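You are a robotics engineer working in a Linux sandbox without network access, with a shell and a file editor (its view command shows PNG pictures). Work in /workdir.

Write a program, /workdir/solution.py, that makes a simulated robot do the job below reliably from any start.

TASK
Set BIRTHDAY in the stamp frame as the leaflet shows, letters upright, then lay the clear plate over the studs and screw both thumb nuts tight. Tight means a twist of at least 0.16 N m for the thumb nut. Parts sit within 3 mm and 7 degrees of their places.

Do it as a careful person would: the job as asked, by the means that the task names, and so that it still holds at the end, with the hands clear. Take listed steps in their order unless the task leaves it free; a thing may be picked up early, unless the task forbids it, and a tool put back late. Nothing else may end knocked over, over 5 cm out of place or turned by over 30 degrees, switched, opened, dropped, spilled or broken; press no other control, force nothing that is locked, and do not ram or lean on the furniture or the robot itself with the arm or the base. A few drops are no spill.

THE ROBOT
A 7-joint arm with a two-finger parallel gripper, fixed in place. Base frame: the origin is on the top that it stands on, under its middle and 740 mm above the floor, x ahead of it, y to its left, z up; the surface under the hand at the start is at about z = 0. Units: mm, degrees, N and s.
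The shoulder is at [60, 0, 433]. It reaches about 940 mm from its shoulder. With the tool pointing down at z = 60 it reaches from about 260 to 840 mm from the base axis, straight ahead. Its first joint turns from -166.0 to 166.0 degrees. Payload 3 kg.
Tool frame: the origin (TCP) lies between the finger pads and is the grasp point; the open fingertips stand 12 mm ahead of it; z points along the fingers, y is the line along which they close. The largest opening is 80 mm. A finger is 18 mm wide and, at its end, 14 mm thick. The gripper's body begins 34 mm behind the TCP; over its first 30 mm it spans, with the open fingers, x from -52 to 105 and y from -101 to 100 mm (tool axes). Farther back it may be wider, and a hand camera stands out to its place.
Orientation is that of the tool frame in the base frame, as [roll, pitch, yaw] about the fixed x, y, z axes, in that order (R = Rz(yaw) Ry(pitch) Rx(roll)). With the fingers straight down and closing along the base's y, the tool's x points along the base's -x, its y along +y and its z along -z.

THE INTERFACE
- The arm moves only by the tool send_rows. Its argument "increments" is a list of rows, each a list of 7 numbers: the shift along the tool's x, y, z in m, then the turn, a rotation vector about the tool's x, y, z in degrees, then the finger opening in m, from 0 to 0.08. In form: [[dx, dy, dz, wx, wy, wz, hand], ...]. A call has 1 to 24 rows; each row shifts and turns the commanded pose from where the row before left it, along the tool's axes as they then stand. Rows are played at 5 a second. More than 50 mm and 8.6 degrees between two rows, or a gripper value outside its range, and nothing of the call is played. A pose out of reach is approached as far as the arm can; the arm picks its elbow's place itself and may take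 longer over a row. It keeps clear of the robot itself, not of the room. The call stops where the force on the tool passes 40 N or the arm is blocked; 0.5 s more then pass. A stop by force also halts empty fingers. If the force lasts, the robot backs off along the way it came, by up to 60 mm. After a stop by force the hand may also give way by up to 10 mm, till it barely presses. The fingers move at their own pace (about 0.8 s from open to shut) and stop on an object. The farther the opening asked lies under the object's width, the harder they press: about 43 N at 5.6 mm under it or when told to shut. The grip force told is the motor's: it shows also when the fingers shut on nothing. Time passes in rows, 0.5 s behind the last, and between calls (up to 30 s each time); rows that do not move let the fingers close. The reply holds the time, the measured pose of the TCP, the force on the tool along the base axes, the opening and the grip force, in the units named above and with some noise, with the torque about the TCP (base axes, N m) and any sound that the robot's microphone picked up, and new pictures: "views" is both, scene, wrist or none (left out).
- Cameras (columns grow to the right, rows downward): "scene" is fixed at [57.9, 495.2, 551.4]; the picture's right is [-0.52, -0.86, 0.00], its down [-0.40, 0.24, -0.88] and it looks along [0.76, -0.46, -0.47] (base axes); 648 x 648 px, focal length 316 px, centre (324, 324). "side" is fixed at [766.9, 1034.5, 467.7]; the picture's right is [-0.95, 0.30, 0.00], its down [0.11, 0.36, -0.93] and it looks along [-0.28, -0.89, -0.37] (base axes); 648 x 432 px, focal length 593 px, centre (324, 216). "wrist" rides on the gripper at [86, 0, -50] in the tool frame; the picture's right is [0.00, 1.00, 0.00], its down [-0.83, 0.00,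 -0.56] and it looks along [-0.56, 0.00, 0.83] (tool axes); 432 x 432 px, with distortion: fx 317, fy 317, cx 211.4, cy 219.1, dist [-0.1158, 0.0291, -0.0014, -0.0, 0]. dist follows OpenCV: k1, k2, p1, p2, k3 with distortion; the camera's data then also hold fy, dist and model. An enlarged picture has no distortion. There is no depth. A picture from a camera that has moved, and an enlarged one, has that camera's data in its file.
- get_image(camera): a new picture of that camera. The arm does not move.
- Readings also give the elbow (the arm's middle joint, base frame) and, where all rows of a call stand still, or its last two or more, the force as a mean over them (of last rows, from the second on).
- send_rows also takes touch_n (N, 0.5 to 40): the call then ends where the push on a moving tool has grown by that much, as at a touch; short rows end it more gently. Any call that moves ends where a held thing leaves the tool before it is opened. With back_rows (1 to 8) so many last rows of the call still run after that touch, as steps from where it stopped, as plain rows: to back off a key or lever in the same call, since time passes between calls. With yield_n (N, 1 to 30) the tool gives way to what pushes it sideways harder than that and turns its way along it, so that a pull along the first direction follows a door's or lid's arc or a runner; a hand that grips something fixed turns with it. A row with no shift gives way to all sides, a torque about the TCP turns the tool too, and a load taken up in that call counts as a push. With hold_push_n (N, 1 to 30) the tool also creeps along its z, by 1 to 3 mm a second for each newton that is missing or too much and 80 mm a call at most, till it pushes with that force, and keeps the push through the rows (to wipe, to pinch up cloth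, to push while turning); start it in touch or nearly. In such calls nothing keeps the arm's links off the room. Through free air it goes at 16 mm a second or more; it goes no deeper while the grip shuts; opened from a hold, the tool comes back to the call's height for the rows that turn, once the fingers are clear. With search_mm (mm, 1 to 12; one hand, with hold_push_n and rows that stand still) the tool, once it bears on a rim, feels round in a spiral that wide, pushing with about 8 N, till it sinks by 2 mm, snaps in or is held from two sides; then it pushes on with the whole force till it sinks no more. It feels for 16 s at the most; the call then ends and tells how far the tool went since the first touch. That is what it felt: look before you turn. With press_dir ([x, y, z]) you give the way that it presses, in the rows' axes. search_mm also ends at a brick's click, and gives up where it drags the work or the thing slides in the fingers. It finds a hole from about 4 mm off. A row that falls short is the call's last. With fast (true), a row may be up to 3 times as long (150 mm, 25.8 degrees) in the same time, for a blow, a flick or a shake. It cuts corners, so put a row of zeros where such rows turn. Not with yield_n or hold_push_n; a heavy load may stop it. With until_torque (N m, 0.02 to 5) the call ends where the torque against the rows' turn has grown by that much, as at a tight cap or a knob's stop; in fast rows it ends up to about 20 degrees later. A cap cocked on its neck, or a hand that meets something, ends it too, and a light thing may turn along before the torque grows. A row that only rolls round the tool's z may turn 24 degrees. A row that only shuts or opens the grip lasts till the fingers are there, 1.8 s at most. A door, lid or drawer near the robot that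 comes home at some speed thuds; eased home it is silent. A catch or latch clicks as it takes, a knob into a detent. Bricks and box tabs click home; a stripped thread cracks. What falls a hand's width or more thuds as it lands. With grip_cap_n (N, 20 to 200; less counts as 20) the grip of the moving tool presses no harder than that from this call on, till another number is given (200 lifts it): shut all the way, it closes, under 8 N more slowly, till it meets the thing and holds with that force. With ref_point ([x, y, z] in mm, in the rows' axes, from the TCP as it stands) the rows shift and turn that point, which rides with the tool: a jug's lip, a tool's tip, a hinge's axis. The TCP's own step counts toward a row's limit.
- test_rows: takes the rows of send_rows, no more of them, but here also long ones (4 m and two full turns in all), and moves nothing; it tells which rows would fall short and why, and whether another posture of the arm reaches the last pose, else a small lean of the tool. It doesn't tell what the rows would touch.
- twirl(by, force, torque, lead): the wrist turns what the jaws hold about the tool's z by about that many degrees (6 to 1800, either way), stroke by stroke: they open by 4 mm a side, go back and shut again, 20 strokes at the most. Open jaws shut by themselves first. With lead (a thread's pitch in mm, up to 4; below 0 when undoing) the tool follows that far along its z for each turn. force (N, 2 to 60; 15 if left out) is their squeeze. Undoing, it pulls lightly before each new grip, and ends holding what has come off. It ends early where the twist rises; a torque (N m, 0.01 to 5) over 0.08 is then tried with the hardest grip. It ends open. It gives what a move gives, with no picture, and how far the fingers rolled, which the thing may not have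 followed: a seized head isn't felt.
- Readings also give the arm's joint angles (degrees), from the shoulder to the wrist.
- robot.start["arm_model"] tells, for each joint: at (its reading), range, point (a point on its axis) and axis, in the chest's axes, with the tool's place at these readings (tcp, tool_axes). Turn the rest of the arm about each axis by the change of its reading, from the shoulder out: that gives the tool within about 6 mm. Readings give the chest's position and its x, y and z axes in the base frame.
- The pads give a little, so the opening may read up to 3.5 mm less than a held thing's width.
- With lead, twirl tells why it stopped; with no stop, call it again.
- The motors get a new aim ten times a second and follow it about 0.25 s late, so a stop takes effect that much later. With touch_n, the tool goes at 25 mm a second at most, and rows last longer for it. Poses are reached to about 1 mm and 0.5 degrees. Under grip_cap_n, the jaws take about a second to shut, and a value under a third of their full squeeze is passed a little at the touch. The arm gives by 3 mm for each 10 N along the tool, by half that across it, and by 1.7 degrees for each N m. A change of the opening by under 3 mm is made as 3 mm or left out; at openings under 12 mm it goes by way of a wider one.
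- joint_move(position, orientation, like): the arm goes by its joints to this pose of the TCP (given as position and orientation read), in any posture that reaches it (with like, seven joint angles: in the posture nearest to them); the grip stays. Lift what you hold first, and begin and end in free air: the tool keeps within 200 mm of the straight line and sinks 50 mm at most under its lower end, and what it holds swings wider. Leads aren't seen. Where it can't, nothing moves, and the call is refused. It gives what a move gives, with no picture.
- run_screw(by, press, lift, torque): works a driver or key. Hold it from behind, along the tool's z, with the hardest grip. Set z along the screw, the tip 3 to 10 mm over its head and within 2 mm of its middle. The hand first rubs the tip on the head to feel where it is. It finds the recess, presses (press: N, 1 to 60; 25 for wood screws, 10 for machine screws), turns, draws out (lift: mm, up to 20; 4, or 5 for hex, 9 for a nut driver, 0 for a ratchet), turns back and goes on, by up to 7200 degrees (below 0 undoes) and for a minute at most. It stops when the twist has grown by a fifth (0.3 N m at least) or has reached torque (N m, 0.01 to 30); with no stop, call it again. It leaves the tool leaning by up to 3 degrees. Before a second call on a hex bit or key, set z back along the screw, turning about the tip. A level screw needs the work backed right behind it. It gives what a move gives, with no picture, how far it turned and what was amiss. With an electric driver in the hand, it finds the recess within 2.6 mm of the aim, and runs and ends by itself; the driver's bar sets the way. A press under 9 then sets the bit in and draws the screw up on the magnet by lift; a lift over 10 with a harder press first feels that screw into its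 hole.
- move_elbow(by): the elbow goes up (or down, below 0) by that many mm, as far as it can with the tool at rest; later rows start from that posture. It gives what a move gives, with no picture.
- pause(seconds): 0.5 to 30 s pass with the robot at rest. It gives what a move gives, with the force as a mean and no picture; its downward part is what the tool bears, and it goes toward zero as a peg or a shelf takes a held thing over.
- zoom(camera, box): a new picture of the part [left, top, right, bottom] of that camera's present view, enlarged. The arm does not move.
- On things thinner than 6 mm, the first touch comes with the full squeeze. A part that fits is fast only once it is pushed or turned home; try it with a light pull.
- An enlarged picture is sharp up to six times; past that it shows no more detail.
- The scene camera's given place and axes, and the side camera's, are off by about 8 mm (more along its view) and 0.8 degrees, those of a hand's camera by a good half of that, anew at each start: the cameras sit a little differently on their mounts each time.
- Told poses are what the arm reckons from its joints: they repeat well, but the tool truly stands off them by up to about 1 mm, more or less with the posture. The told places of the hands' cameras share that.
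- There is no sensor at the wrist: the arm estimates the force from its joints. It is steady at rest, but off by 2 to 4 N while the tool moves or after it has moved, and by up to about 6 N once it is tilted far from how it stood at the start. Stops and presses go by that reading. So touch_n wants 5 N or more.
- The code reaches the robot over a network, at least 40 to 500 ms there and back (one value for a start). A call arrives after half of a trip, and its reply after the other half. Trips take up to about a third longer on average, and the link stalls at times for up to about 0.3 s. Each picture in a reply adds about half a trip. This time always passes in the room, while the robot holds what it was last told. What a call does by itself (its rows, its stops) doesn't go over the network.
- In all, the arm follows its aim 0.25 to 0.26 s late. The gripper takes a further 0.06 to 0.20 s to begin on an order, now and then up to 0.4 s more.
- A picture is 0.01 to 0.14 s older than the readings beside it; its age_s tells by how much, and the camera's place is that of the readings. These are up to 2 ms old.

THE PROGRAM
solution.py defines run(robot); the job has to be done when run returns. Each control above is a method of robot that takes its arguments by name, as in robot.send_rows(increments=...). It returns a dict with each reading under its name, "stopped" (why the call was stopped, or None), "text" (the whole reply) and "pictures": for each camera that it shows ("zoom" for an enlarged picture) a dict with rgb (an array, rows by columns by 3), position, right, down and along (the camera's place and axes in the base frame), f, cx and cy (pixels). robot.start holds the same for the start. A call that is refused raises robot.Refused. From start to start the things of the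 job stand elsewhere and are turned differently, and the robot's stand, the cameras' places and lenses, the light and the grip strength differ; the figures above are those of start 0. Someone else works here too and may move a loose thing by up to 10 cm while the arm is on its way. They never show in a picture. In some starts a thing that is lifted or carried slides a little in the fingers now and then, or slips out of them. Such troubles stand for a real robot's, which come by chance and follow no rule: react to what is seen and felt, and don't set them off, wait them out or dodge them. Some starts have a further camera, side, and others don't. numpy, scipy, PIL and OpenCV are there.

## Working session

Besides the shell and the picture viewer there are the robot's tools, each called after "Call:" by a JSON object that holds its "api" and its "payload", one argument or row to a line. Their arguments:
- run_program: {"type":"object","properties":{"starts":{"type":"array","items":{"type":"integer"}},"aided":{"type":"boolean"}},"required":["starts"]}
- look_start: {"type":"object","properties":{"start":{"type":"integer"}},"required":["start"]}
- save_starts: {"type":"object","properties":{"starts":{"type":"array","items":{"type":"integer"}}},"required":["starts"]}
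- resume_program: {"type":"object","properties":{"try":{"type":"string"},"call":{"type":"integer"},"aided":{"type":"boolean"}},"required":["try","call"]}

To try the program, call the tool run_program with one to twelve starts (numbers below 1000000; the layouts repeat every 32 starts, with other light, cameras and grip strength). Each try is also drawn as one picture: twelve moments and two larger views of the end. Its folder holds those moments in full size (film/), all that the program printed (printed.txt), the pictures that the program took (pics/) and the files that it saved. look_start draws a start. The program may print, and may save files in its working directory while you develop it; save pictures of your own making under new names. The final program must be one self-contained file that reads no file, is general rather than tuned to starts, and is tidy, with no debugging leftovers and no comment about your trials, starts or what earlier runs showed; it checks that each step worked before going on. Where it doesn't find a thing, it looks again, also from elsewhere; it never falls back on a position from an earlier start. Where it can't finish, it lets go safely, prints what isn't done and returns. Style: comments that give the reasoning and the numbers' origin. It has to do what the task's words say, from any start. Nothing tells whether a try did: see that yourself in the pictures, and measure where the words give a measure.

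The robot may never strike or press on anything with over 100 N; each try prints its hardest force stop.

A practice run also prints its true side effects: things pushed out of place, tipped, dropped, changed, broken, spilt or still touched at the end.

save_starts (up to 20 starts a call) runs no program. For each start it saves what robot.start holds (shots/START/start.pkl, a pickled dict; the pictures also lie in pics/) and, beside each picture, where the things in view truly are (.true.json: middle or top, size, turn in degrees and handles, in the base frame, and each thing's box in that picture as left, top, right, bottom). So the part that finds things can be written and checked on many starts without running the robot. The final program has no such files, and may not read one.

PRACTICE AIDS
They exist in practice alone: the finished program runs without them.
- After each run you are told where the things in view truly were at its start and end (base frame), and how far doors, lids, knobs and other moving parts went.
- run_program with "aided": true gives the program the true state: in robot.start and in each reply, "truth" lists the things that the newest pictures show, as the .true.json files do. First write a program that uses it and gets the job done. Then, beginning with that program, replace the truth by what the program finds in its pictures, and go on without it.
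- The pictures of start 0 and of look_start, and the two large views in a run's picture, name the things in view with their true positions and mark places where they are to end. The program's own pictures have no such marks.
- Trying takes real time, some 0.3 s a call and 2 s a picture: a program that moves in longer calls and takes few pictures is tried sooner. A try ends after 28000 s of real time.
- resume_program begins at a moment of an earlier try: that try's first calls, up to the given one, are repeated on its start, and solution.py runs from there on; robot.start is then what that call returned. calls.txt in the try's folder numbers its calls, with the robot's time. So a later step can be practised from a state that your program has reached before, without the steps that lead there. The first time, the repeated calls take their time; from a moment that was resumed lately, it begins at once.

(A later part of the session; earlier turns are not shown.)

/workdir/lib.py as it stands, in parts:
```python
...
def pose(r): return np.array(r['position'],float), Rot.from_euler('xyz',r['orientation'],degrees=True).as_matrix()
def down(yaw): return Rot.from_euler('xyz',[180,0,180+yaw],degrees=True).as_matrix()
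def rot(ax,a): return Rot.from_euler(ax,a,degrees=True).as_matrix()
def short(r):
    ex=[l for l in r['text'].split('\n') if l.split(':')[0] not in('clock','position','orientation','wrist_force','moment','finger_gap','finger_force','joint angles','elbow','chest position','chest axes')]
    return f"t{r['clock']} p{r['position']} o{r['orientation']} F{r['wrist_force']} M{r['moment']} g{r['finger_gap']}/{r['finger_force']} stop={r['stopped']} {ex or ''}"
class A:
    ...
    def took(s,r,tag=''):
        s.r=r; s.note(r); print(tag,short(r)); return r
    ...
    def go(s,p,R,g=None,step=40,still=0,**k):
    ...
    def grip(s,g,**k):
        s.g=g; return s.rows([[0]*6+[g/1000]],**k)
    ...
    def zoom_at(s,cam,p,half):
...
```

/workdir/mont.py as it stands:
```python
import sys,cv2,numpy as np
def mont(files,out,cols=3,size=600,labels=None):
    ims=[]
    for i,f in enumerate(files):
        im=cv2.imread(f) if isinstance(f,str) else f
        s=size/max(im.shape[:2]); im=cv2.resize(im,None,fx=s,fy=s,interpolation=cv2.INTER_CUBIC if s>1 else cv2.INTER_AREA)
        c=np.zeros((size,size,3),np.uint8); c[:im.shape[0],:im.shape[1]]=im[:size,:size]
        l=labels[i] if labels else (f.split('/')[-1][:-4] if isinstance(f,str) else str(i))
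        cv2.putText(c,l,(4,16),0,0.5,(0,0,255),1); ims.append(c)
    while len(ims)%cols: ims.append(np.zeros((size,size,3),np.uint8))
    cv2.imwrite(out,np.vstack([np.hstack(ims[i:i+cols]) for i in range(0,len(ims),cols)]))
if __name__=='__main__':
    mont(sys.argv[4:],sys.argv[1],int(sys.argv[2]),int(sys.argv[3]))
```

```bash
cd /workdir; R=$(ls -d runs/*/ | tail -1); cat $R/printed.txt | cut -c1-260; python3 mont.py pics/a.jpg 3 648 $R/pics/*_zoom.png
```

```text
go [ 450. -100.  300.] t1.2 p[449.2, -99.9, 300.2] o[-179.9, 0.2, -180.0] F[3.2, 0.2, -2.0] M[0.19, 0.3, -0.1] g80.1/0.1 stop=None ["joints allow a turn about the tool's z of: [180.0, -200.0]"]
rows t2.0 p[449.4, -100.1, 300.1] o[180.0, 0.0, 180.0] F[3.9, -0.8, -2.3] M[0.3, 0.33, -0.08] g80.1/0.0 stop=None ['mean force: [3.85, -0.8, -2.28]', "joints allow a turn about the tool's z of: [180.0, -200.0]"]
rows t2.8 p[449.5, -100.1, 300.1] o[180.0, 0.0, 180.0] F[3.9, -0.7, -2.3] M[0.3, 0.35, -0.07] g80.1/0.0 stop=None ['mean force: [3.86, -0.8, -2.29]', "joints allow a turn about the tool's z of: [180.0, -200.0]"]
 t5.4 p[449.5, -100.1, 300.1] o[180.0, 0.0, 180.0] F[3.8, -0.8, -2.3] M[0.31, 0.33, -0.07] g80.1/0.1 stop=None ['mean force: [3.88, -0.78, -2.29]']
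rows t6.2 p[449.5, -100.1, 300.1] o[180.0, 0.0, 180.0] F[3.9, -0.7, -2.3] M[0.3, 0.34, -0.06] g80.1/0.0 stop=None ["joints allow a turn about the tool's z of: [170.0, -200.0]"]
rows t7.1 p[450.3, -99.2, 300.0] o[180.0, 0.0, 180.0] F[3.4, -1.4, -2.3] M[0.36, 0.27, -0.05] g80.1/0.1 stop=None ["joints allow a turn about the tool's z of: [170.0, -200.0]"]
rows t7.9 p[450.3, -99.3, 300.0] o[180.0, 0.0, 180.0] F[3.4, -1.4, -2.3] M[0.37, 0.28, -0.05] g80.1/0.0 stop=None ["joints allow a turn about the tool's z of: [170.0, -200.0]"]
rows t8.7 p[450.3, -99.3, 300.0] o[180.0, 0.0, 180.0] F[3.4, -1.4, -2.3] M[0.37, 0.3, -0.05] g80.1/0.1 stop=None ["joints allow a turn about the tool's z of: [170.0, -200.0]"]
rows t9.5 p[449.9, -97.7, 299.9] o[180.0, 0.0, 180.0] F[2.2, -0.9, -1.9] M[0.31, 0.14, -0.06] g80.1/0.0 stop=None ["joints allow a turn about the tool's z of: [170.0, -200.0]"]
rows t10.3 p[449.8, -97.8, 299.8] o[180.0, 0.0, 180.0] F[2.2, -0.8, -2.0] M[0.29, 0.15, -0.05] g80.1/0.0 stop=None ["joints allow a turn about the tool's z of: [170.0, -200.0]"]
rows t11.2 p[449.8, -97.8, 299.8] o[180.0, 0.0, 180.0] F[2.2, -0.9, -2.0] M[0.3, 0.16, -0.05] g80.1/0.1 stop=None ["joints allow a turn about the tool's z of: [170.0, -200.0]"]
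rows t12.0 p[450.2, -99.5, 299.9] o[180.0, 0.0, 180.0] F[1.6, 1.1, -1.4] M[0.12, 0.12, -0.07] g80.1/0.0 stop=None ["joints allow a turn about the tool's z of: [170.0, -200.0]"]
rows t12.8 p[449.6, -100.3, 299.8] o[180.0, 0.0, 180.0] F[1.4, 1.5, -1.2] M[0.09, 0.11, -0.09] g80.1/0.0 stop=None ["joints allow a turn about the tool's z of: [180.0, -200.0]"]
go [450. 300. 300.] t16.0 p[450.7, 300.1, 300.5] o[179.9, 0.1, 162.9] F[3.1, -1.2, -1.6] M[0.23, 0.22, -0.02] g80.1/0.0 stop=None ['mean force: [2.93, -0.38, -1.21]', "joints allow a turn about the tool's z of: [60.0, -300.0]"]
go [450. 300. 300.] t19.6 p[449.7, 300.7, 299.7] o[179.7, -0.1, -106.9] F[1.2, 0.8, -2.1] M[0.13, 0.11, 0.0] g80.1/0.1 stop=None ['mean force: [2.0, 1.28, -1.29]', "joints allow a turn about the tool's z of: [150.0, -210.0]"]
go [450. 300. 300.] t23.2 p[450.0, 299.0, 300.0] o[180.0, 0.4, 162.9] F[0.3, 0.7, -1.0] M[0.07, 0.18, 0.0] g22.4/0.1 stop=None ['mean force: [0.68, 0.66, -1.07]', "joints allow a turn about the tool's z of: [60.0, -300.0]"]
go [450. 300. 300.] t29.3 p[450.2, 300.8, 300.2] o[-179.6, -0.1, 73.2] F[1.0, -0.3, -0.8] M[-0.04, 0.23, 0.01] g22.4/0.0 stop=None ['mean force: [1.04, -0.45, -0.85]', "joints allow a turn about the tool's z of: [10.0, -350.0]"]
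go [450. 300. 300.] t34.1 p[450.0, 300.4, 299.9] o[-179.9, 0.0, -134.9] F[1.5, 1.3, -1.6] M[-0.16, 0.17, 0.03] g70.0/0.0 stop=None ["joints allow a turn about the tool's z of: [160.0, -200.0]"]
go [444.  83. 100.] t36.7 p[443.3, 83.0, 100.1] o[-179.9, 0.0, -135.2] F[1.8, 1.7, -0.8] M[0.12, 0.24, -0.09] g70.0/0.0 stop=None ['mean force: [2.1, 1.29, -1.25]', "joints allow a turn about the tool's z of: [200.0, -230.0]"]
go [444.  83.  37.] t39.9 p[444.3, 82.6, 36.9] o[-179.9, 0.0, -135.2] F[0.8, 0.1, 0.6] M[0.01, 0.15, 0.11] g70.0/0.1 stop=None ["joints allow a turn about the tool's z of: [210.0, -240.0]"]
rows t41.9 p[444.2, 82.8, 36.9] o[-179.8, 0.0, -135.2] F[-0.5, 0.1, 2.1] M[0.07, 0.02, 0.18] g43.4/28.0 stop=None ['mean force: [0.63, 0.17, 0.8]', "joints allow a turn about the tool's z of: [210.0, -240.0]"]
go [444.  83.  62.] t43.9 p[444.4, 82.6, 62.5] o[-179.9, 0.1, -134.7] F[1.1, 2.1, -2.1] M[-0.2, -0.01, -0.09] g43.4/28.1 stop=None ["joints allow a turn about the tool's z of: [210.0, -230.0]"]
{'name': 'stamp frame', 'centre': [444.0, 83.0, 59.0], 'size': [210.0, 44.0, 43.0], 'yaw': -135.0, 'tilt': 0, 'foot_top_z': [37.0, 81.0]}
go [444.  83.  37.] t46.1 p[444.1, 83.1, 46.5] o[179.6, -0.1, -134.8] F[-0.1, 0.9, -2.3] M[-0.04, -0.01, -0.1] g43.4/27.9 stop=stopped in row 6: the force on the tool changed by as much as was asked; the commanded pose now lies on the row's line, as far along 
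rows t47.3 p[444.1, 83.1, 46.5] o[179.6, -0.1, -134.8] F[0.5, -0.3, -1.4] M[-0.01, 0.01, -0.08] g70.3/0.1 stop=None ['mean force: [0.34, -0.02, -1.57]', "joints allow a turn about the tool's z of: [210.0, -230.0]"]
go [444.  83. 100.] t48.3 p[443.6, 82.9, 100.3] o[-180.0, 0.0, -135.3] F[2.7, -0.3, -3.0] M[0.11, 0.31, 0.06] g70.3/0.1 stop=None ["joints allow a turn about the tool's z of: [200.0, -230.0]"]
```

View /workdir/pics/a.jpg

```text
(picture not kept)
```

```bash
cd /workdir; sed -i "s/'chest position','chest axes')\]/'chest position','chest axes','mean force') and not l.startswith(('joints allow','stopped in'))]/; s/stop={r\['stopped'\]}/stop={str(r['stopped'])[:70]}/" lib.py; cat > solution.py <<'E'
import sys; sys.path.insert(0,'/workdir')
from lib import *
import builtins
def run(robot):
    out=open('log.txt','w'); pr=builtins.print
    builtins.print=lambda *x: pr(*x,file=out,flush=True)
    a=A(robot); D=[]
    def shot(tag,p,half):
        z=a.zoom_at('wrist',p,half); D.append((tag,pose(a.r),z))
    a.go([450,-100,300],down(0))
    c=np.array([444,83,30.])
    for yaw,h,back in [(-45,170,0),(-45,110,20),(45,150,0),(45,90,0),(-135,150,0),(-135,90,0),(-90,120,0),(0,120,0)]:
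        R=down(yaw); a.go(c+[0,0,h]+R[:,0]*back,R,still=3)
        shot('frame',c,115); shot('frame',c,45)
        if h==90 or h==170:
            for s in (-1,1): shot('stud',c+s*87*np.array([.707,.707,0])+[0,0,12],25)
    # the yellow peg, from several sides, then in the hand
    p=np.array([475,306,17.])
    for yaw in (-65,-20,25,70):
        R=down(yaw); a.go(p+[0,0,50]+R[:,0]*20,R,still=3); shot('peg',p,28)
    R=down(-20); a.go([475,306,70],R,g=36,still=1); a.go([475,306,34],R,step=8,still=1); shot('pregrasp',p,30)
    a.grip(0,grip_cap_n=25); shot('grasp',p,30)
    a.go([475,306,80],R,step=10,still=1); shot('held',p+[0,0,46],30)
    a.zoom_at('side',p+[0,0,46],30)
    a.go([475,306,34.5],R,step=8); a.grip(36); a.go([475,306,100],R)
    a.go([520,100,160],down(-45),g=80)
    for yaw in (-45,-100):
        R=down(yaw); a.go([606,88,130],R,still=3); shot('plate',[606,88,21],110)
        for s in (-1,1): shot('hole',np.array([606,88,21])+s*87*np.array([.682,.731,0]),22)
    R=down(-45)@rot('y',-20); a.go([630,54,80],R,still=3); shot('nut',[657,27,7],20)
    a.go([520,100,160],down(-45),g=80)
    pickle.dump(D,open('D.pkl','wb'))
E
```

```text
(no output)
```

Call:
{"api": "run_program", "payload": {
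  "starts": [0]
}}

```text
start 0: the program ran to its end; ended at 64 s after 63 calls; force stops 0; side effects: none; picture: runs/007_start0/film.png
truly, at the start (base frame, mm): teal letter peg middle [847.0, 283.0, 17.0], turned 136.0 degrees; red letter peg middle [853.0, 228.0, 17.0], turned -176.0 degrees; pink letter peg middle [674.0, 459.0, 17.0], turned 179.0 degrees; green letter peg middle [790.0, 189.0, 17.0], turned -31.0 degrees; purple letter peg middle [727.0, 193.0, 17.0], turned 21.0 degrees; yellow letter peg middle [475.0, 306.0, 17.0], turned -20.0 degrees; orange letter peg middle [495.0, 351.0, 17.0], turned -50.0 degrees; blue letter peg middle [530.0, 421.0, 17.0], turned -137.0 degrees; clear clamp plate middle [606.0, 88.0, 21.0], turned -133.0 degrees; thumb nut middle [488.0, -91.0, 16.0], turned -128.0 degrees; thumb nut middle [657.0, 27.0, 7.0], turned 111.0 degrees; birthday stamp leaflet middle [772.0, -41.0, 133.0], turned -135.0 degrees; green brush head middle [320.0, -225.0, 34.0], turned 45.0 degrees; clamp board middle [568.0, 48.0, 9.0], turned -133.0 degrees; stamp frame middle [444.0, 83.0, 34.0], turned -135.0 degrees; red brush head middle [286.0, -258.0, 34.0], turned 45.0 degrees
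truly, at the end (base frame, mm): teal letter peg middle [847.0, 283.0, 17.0], turned 136.0 degrees; red letter peg middle [853.0, 228.0, 17.0], turned -176.0 degrees; pink letter peg middle [674.0, 459.0, 17.0], turned 179.0 degrees; green letter peg middle [790.0, 189.0, 17.0], turned -31.0 degrees; purple letter peg middle [727.0, 193.0, 17.0], turned 21.0 degrees; yellow letter peg middle [476.0, 306.0, 17.0], turned -20.0 degrees; orange letter peg middle [495.0, 351.0, 17.0], turned -50.0 degrees; blue letter peg middle [530.0, 421.0, 17.0], turned -137.0 degrees; clear clamp plate middle [606.0, 88.0, 21.0], turned -133.0 degrees; thumb nut middle [488.0, -91.0, 16.0], turned -128.0 degrees; thumb nut middle [657.0, 27.0, 7.0], turned 111.0 degrees; stamp frame middle [444.0, 83.0, 34.0], turned -135.0 degrees; clamp board middle [568.0, 48.0, 9.0], turned -133.0 degrees; grey letter peg middle [654.0, 268.0, 23.0], turned -135.0 degrees; letter rack middle [631.0, 292.0, 9.0], turned -135.0 degrees; birthday stamp leaflet middle [772.0, -41.0, 133.0], turned -135.0 degrees
```

```bash
cd /workdir; R=$(ls -d runs/*/ | tail -1); echo $R; tail -12 $R/log.txt | cut -c1-200; python3 mont.py pics/a.jpg 7 280 $R/pics/*_zoom.png
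```

```text
runs/007_start0/
go [475. 306.  70.] t42.2 p[475.4, 306.6, 69.7] o[179.9, -0.1, 159.9] F[0.7, 0.5, -0.5] M[0.02, 0.05, 0.05] g35.8/0.0 stop=None 
go [475. 306.  34.] t44.0 p[474.8, 306.4, 34.7] o[179.9, -0.1, 160.0] F[1.3, 1.0, 0.1] M[-0.12, 0.02, -0.05] g35.8/0.0 stop=None 
rows t45.6 p[474.8, 306.3, 34.6] o[179.9, -0.1, 160.0] F[1.3, 1.0, 0.1] M[-0.12, 0.03, -0.05] g21.3/24.8 stop=None 
go [475. 306.  80.] t47.7 p[474.3, 306.0, 79.9] o[-179.8, 0.1, 160.0] F[2.5, 0.0, -1.1] M[0.05, 0.34, -0.01] g21.3/25.0 stop=None 
go [475.  306.   34.5] t49.8 p[475.4, 305.8, 34.3] o[-179.9, 0.1, 160.0] F[3.0, -0.2, 1.1] M[0.08, 0.3, 0.12] g21.3/24.5 stop=None 
rows t50.9 p[475.5, 306.0, 34.4] o[-179.8, 0.1, 160.0] F[3.2, -0.5, 0.6] M[0.11, 0.33, 0.12] g36.4/0.0 stop=None 
go [475. 306. 100.] t51.9 p[475.3, 305.4, 99.8] o[179.7, 0.0, 160.0] F[1.8, -0.3, -2.6] M[0.18, 0.27, -0.07] g36.4/0.0 stop=None 
go [520. 100. 160.] t53.7 p[520.1, 99.5, 160.5] o[-179.8, 0.0, 134.8] F[2.0, 1.2, -1.2] M[0.02, 0.28, 0.01] g80.1/0.0 stop=None 
go [606.  88. 130.] t55.5 p[605.6, 89.2, 130.3] o[179.9, 0.0, 135.0] F[1.1, -0.1, -0.8] M[-0.02, 0.06, 0.09] g80.1/0.0 stop=None 
go [606.  88. 130.] t58.7 p[606.3, 88.3, 130.2] o[179.8, -0.1, 80.2] F[1.5, -0.4, -1.4] M[0.06, 0.25, 0.01] g80.1/0.1 stop=None 
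go [630.  54.  80.] t62.0 p[629.7, 54.4, 80.2] o[-179.6, 19.9, 134.8] F[2.0, 1.8, 0.0] M[-0.15, 0.18, -0.07] g80.1/0.1 stop=None 
go [520. 100. 160.] t63.6 p[519.3, 99.1, 159.3] o[179.7, 0.4, 135.4] F[1.1, -0.5, -2.1] M[0.21, 0.17, -0.07] g80.1/0.1 stop=None 
```

View /workdir/pics/a.jpg

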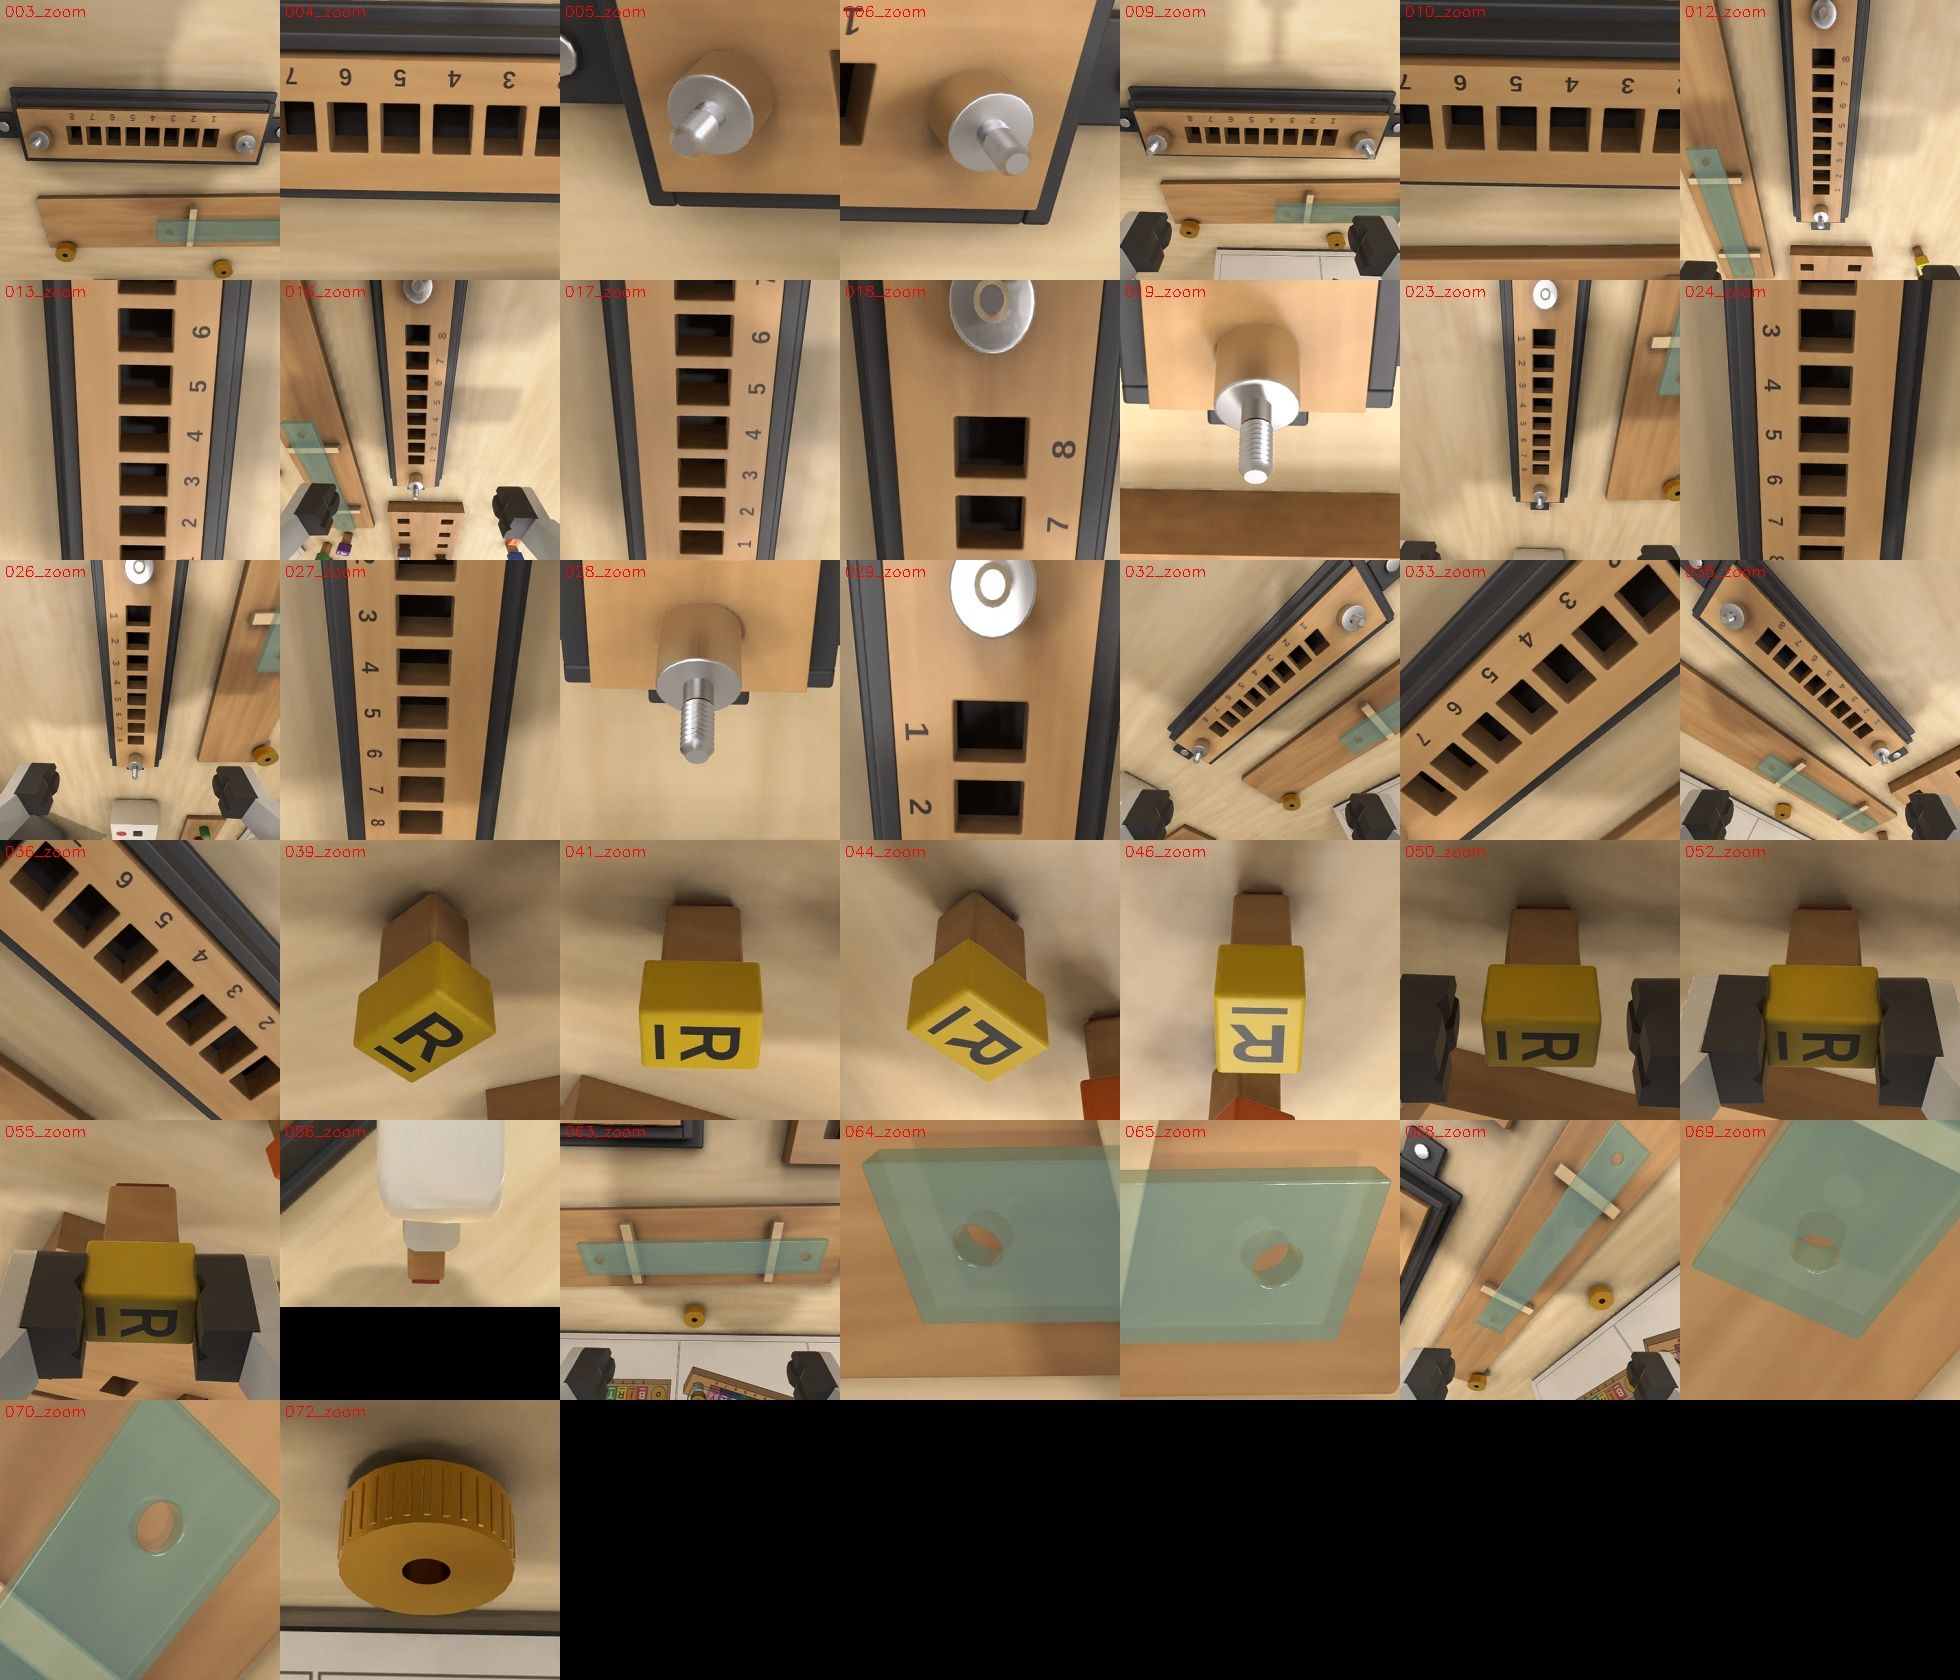

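```bash
cd /workdir; cat > fit1.py <<'E'
import pickle,numpy as np,cv2
from scipy.optimize import least_squares
from scipy.ndimage import map_coordinates
from lib import *
from mont import mont
D=pickle.load(open('runs/007_start0/D.pkl','rb'))
def cam(z,he):
    Rc=np.array([z['right'],z['down'],z['along']]).T
    u,_,vt=np.linalg.svd(Rc); Rc=u@vt
    return z['position']+Rc@he[:3], Rc@Rot.from_rotvec(he[3:6],degrees=True).as_matrix()
def proj(z,he,P):
    p,R=cam(z,he); q=(P-p)@R
    return q[:,:2]/q[:,2:]*z['f']*(1+(he[6] if len(he)>6 else 0))+[z['cx']-0.5,z['cy']-0.5]
def rect(cx,cy,w,d,zz,n=5):
    t=np.linspace(-.33,.33,n); P=[];N=[]
    for s in(-1,1):
        P+=[(cx+w*a,cy+s*d/2,zz) for a in t]; N+=[(0,s,0)]*n
        P+=[(cx+s*w/2,cy+d*a,zz) for a in t]; N+=[(s,0,0)]*n
    return P,N
def model(x):
    P=[];N=[]
    for i in range(8):
        p,n=rect((i-3.5)*x[4],0,x[5],x[6],0); P+=p;N+=n
    R=rot('z',x[3]); return np.array(P)@R.T+x[:3], np.array(N,float)@R.T
def search(z,he,P,N,rng):
    g=cv2.GaussianBlur(z['rgb'].astype(np.float32).mean(2),(0,0),0.8)
    u=proj(z,he,P); T=np.cross(N,[0,0,1]); t=proj(z,he,P+T*.1)-u; n=np.c_[t[:,1],-t[:,0]]; n/=np.linalg.norm(n,axis=1)[:,None]
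    n*=np.sign(((proj(z,he,P+N*.1)-u)*n).sum(1))[:,None]
    s=np.arange(-rng,rng+.01,.25); q=u[:,None]+s[None,:,None]*n[:,None]
    v=map_coordinates(g,[q[...,1],q[...,0]],order=1); d=np.gradient(v,axis=1); d=cv2.GaussianBlur(d,(9,1),2)
    k=d.argmax(1); ok=(q>3).all((1,2))&(q<428).all((1,2))&(d.max(1)>1)&(k>0)&(k<len(s)-1)
    return ok,u+s[k][:,None]*n,n
if __name__=='__main__':
    V=[z for t,p,z in D if t=='frame']
    x=np.array([444,83,28,-135,17,13,15,0,0,0,0,0,0,0.])
    for it,mm in enumerate([5,4,3,2,1.2,1]):
        P,N=model(x); M=[search(z,x[7:],P,N,max(3,mm*z['f']/220)) for z in V]
        def res(x):
            P,N=model(x); return np.concatenate([(((proj(z,x[7:],P)-q)*n).sum(1))[ok] for z,(ok,q,n) in zip(V,M)]+[x[13:]*1e4])
        r=least_squares(res,x,loss='cauchy',f_scale=1.0); x=r.x; print(x,np.median(abs(r.fun)))
    np.save('he0.npy',x)
    P,N=model(x)
    for z,(ok,q,n) in zip(V,M):
        def res(y):
            P,N=model(np.r_[x[:4]+y,x[4:]]); return (((proj(z,x[7:],P)-q)*n).sum(1))[ok]
        r=least_squares(res,np.zeros(4),loss='cauchy'); print(int(z['f']),ok.sum(),r.x,np.median(abs(r.fun)).round(2))
    for t,(p,R),z in D[:6]:
        Rc=np.array([z['right'],z['down'],z['along']]).T; print(R.T@(z['position']-p),(R.T@Rc).round(3).ravel())
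E
python3 fit1.py
```

```text
[ 444.12   83.37   45.99 -134.96   16.92   12.85   16.88   -0.09   12.23  -12.67   -0.04    0.01   -1.1     0.02] 0.20182661168896443
[ 444.15   83.38   53.32 -134.82   16.95   12.87   16.9    -0.3    16.21  -16.76   -0.09    0.08   -1.24    0.01] 0.22229981866652232
[ 444.15   83.38   53.16 -134.85   16.95   12.87   16.9    -0.24   16.08  -16.42   -0.11    0.05   -1.21    0.  ] 0.2155776269938099
[ 444.15   83.38   53.08 -134.85   16.94   12.87   16.9    -0.24   16.07  -16.5    -0.1     0.06   -1.21    0.01] 0.23780311797030212
[ 444.15   83.38   54.16 -134.85   16.96   12.87   16.92   -0.22   16.46  -16.63   -0.17    0.05   -1.21    0.  ] 0.2369484094050292
[ 444.15   83.38   53.86 -134.84   16.96   12.87   16.92   -0.23   16.29  -16.38   -0.17    0.05   -1.22    0.  ] 0.24851985712103553
400 160 [ 0.02 -0.    0.13  0.02] 0.12
1077 103 [-0.09  0.03  0.08 -0.  ] 0.14
332 160 [0.03 0.04 0.25 0.05] 0.08
907 102 [-0.04  0.04  0.2   0.06] 0.13
367 160 [-0.06  0.08 -0.23 -0.04] 0.11
998 116 [-0.09 -0.04 -0.18 -0.04] 0.24
288 160 [ 0.08  0.12 -0.22  0.03] 0.1
771 129 [ 0.05  0.02 -0.19 -0.02] 0.3
367 160 [-0.05 -0.07  0.03 -0.07] 0.11
999 116 [-0.03 -0.02  0.04  0.01] 0.07
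288 160 [ 0.1   0.15 -0.01 -0.02] 0.08
771 129 [0.15 0.17 0.02 0.  ] 0.16
323 160 [ 0.01 -0.04  0.11  0.02] 0.13
881 138 [-0.07  0.02  0.07  0.  ] 0.11
323 160 [ 0.32  0.21 -0.11  0.05] 0.09
884 138 [ 0.22  0.11 -0.16  0.03] 0.08
[ 86.56   0.48 -49.55] [-0.   -0.83 -0.56  1.    0.   -0.    0.   -0.56  0.83]
[ 86.56   0.48 -49.55] [-0.   -0.83 -0.56  1.    0.   -0.    0.   -0.56  0.83]
[ 86.56   0.48 -49.55] [-0.   -0.83 -0.56  1.    0.   -0.    0.   -0.56  0.83]
[ 86.49   0.55 -49.55] [-0.   -0.83 -0.56  1.    0.   -0.    0.   -0.56  0.83]
[ 86.27   0.71 -49.7 ] [-0.   -0.83 -0.56  1.    0.   -0.    0.   -0.56  0.83]
[ 86.27   0.71 -49.7 ] [-0.   -0.83 -0.56  1.    0.   -0.    0.   -0.56  0.83]
```

```bash
cd /workdir; cat > fit2.py <<'E'
from fit1 import *
x=np.load('he0.npy'); he=x[7:].copy()
z=D[0][2]; Rc=np.array([z['right'],z['down'],z['along']]).T
ZT=28.
he[:3]+=Rc.T@np.array([0,0,ZT-x[2]]); print(he)
def box(w,d,z0,z1):
    c=np.array([[-w,-d],[w,-d],[w,d],[-w,d],[-w,-d]])/2
    return [np.c_[c,[z0]*5],np.c_[c,[z1]*5]]+[np.array([[*p,z0],[*p,z1]]) for p in c[:4]]
def circ(cx,r,zz,cy=0):
    a=np.linspace(0,2*np.pi,60); return [np.c_[cx+r*np.cos(a),cy+r*np.sin(a),a*0+zz]]
def draw(z,L,p,yaw):
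    im=cv2.resize(z['rgb'][...,::-1].copy(),None,fx=1.5,fy=1.5,interpolation=cv2.INTER_CUBIC)
    for l in L:
        u=(proj(z,he,l@rot('z',yaw).T+p)+.5)*1.5-.5; cv2.polylines(im,[(u*16).astype(np.int32)],False,(255,0,255),1,cv2.LINE_AA,4)
    return im
ims=[]
F=box(210,44,0,0)+sum([circ(s*87,8,12)+circ(s*87,8,0)+circ(s*87,3,12)+circ(s*87,1.8,27) for s in(-1,1)],[])
S=[z for t,p,z in D if t=='stud']
for z in (S[0],S[3],S[4]): ims.append(draw(z,F,np.r_[x[:2],ZT],x[3]))
G=box(16,22,21,33)+box(12,16,1,21)+box(10,14,0,1)
S=[z for t,p,z in D if t=='peg']
for z in (S[0],S[1],S[3]): ims.append(draw(z,G,np.array([475.3,306,0]),-20))
S=[z for t,p,z in D if t=='hole']
G=box(200,30,18,24)+sum([circ(s*87,4,18)+circ(s*87,4,24) for s in(-1,1)],[])
for z in (S[0],S[1]): ims.append(draw(z,G,np.array([606,88,0]),-133))
ims.append(draw(D[-1][2],circ(0,12,14)+circ(0,12,4)+circ(0,3.2,14)+circ(0,7,0),np.array([657,27,0]),0))
mont(ims,'pics/a.jpg',3,648)
E
python3 fit2.py
```

```text
[-0.16  1.93  5.13 -0.17  0.05 -1.22  0.  ]
```

View /workdir/pics/a.jpg

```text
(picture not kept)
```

```bash
cd /workdir; cat > solution.py <<'E'
import sys; sys.path.insert(0,'/workdir')
from lib import *
import builtins
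def run(robot):
    out=open('log.txt','w'); pr=builtins.print
    builtins.print=lambda *x: pr(*x,file=out,flush=True)
    a=A(robot)
    a.go([450,-100,300],down(0))
    c=np.array([444.15,83.38,0]); u=rot('z',-134.85)[:,0]; Z=np.array([0,0,1.])
    def shot(p,h=30): a.zoom_at('wrist',p,h)
    for name,p,yaw,gy,i,off in [('yellow',[475.3,306,0],-20,-20,2,0),('orange',[495,351,0],-50,-50,1,0),('blue',[530,421,0],-137,43,3,0)]:
        p=np.array(p,float); R=down(gy)
        a.go(p+Z*80,R,g=34,still=1); a.go(p+Z*35,R,step=8,still=1); a.grip(0,grip_cap_n=25); g=pose(a.r)[0]-p
        a.go(p+Z*110,R,step=20)
        R2=down(-134.85+(gy-yaw)); s=c+u*(i-3.5)*17
        a.go(s+Z*110,R2); a.go(s+Z*67,R2,step=10,still=1); shot(s+Z*35)
        a.go(s+Z*41,R2,step=4,touch_n=8); shot(s+Z*35); print(a.truth[name+' letter peg'])
        a.grip(32); a.go(s+Z*110,R2); shot(s+Z*35); print(a.truth[name+' letter peg'])
    p=np.array([606,88,0.]); R=down(47)
    a.go(p+Z*100,R,g=50,still=1); a.go(p+Z*27,R,step=8,still=1); a.grip(0,grip_cap_n=30)
    a.go(p+Z*100,R,step=20,views='wrist'); R2=down(45.15); a.go(c+Z*100,R2); a.go(c+Z*67,R2,step=10,still=1,views='wrist')
    shot(c+86.5*u+Z*55,22); shot(c-86.5*u+Z*55,22)
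    a.go(c+Z*48,R2,step=3,touch_n=8); a.zoom_at('side',c+Z*40,100); print(a.truth['clear clamp plate'])
    a.grip(50); a.go(c+Z*110,R2,views='wrist'); print(a.truth['clear clamp plate'])
    for p,s in [([488,-91,9],1),([657.5,27.5,0],-1)]:
        p=np.array(p,float); R=down(-45)
        a.go(p+Z*100,R,g=40); a.go(p+Z*14,R,step=10,still=1); a.grip(0,grip_cap_n=25); shot(p+Z*8,20)
        a.go(p+Z*100,R,step=20); q=c+s*86.5*u; a.go(q+Z*100,R); a.go(q+Z*73,R,step=8,still=1); shot(q+Z*55,25)
        a.go(q+Z*58,R,step=2,touch_n=6); shot(q+Z*55,25); a.zoom_at('scene',q+Z*55,30)
        for k in range(4):
            r=a.took(robot.twirl(by=1800 if k else 360,force=15,torque=0.2,lead=1.0),'twirl'); a.g=min(80,r['finger_gap'])
            shot(q+Z*55,25); print([t for t in r['truth'] if 'nut' in t['name']],a.truth['thumb nut'])
            if s==1 and k==0: a.zoom_at('scene',q+Z*55,30)
            if k>0 and 'twist' in r['text']: break
        a.g=40; a.go(pose(a.r)[0]+Z*60,pose(a.r)[1]); a.go(pose(a.r)[0],R)
E
```

```text
(no output)
```

Call:
{"api": "run_program", "payload": {
  "starts": [0],
  "aided": true
}}

```text
start 0: the program ran to its end; ended at 426 s after 88 calls; force stops 0; side effects: none; picture: runs/008_start0/film.png
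truly, at the start (base frame, mm): teal letter peg middle [847.0, 283.0, 17.0], turned 136.0 degrees; red letter peg middle [853.0, 228.0, 17.0], turned -176.0 degrees; pink letter peg middle [674.0, 459.0, 17.0], turned 179.0 degrees; green letter peg middle [790.0, 189.0, 17.0], turned -31.0 degrees; purple letter peg middle [727.0, 193.0, 17.0], turned 21.0 degrees; yellow letter peg middle [475.0, 306.0, 17.0], turned -20.0 degrees; orange letter peg middle [495.0, 351.0, 17.0], turned -50.0 degrees; blue letter peg middle [530.0, 421.0, 17.0], turned -137.0 degrees; clear clamp plate middle [606.0, 88.0, 21.0], turned -133.0 degrees; thumb nut middle [488.0, -91.0, 16.0], turned -128.0 degrees; thumb nut middle [657.0, 27.0, 7.0], turned 111.0 degrees; birthday stamp leaflet middle [772.0, -41.0, 133.0], turned -135.0 degrees; green brush head middle [320.0, -225.0, 34.0], turned 45.0 degrees; clamp board middle [568.0, 48.0, 9.0], turned -133.0 degrees; stamp frame middle [444.0, 83.0, 34.0], turned -135.0 degrees; red brush head middle [286.0, -258.0, 34.0], turned 45.0 degrees
truly, at the end (base frame, mm): teal letter peg middle [847.0, 283.0, 17.0], turned 136.0 degrees; red letter peg middle [853.0, 228.0, 17.0], turned -176.0 degrees; pink letter peg middle [674.0, 459.0, 17.0], turned 179.0 degrees; green letter peg middle [790.0, 189.0, 17.0], turned -31.0 degrees; purple letter peg middle [727.0, 193.0, 17.0], turned 21.0 degrees; yellow letter peg middle [461.0, 101.0, 25.0], turned -135.0 degrees; orange letter peg middle [493.0, 324.0, 17.0], turned -61.0 degrees; blue letter peg middle [449.0, 89.0, 25.0], turned -135.0 degrees; clear clamp plate middle [444.0, 82.0, 44.0], turned -135.0 degrees; thumb nut middle [383.0, 22.0, 54.0], turned -152.0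 degrees; thumb nut middle [504.0, 143.0, 54.0], turned 93.0 degrees; stamp frame middle [444.0, 83.0, 34.0], turned -135.0 degrees; clamp board middle [568.0, 48.0, 9.0], turned -133.0 degrees; grey letter peg middle [654.0, 268.0, 23.0], turned -135.0 degrees; letter rack middle [631.0, 292.0, 9.0], turned -135.0 degrees; brown letter peg middle [636.0, 343.0, 23.0], turned -135.0 degrees
```

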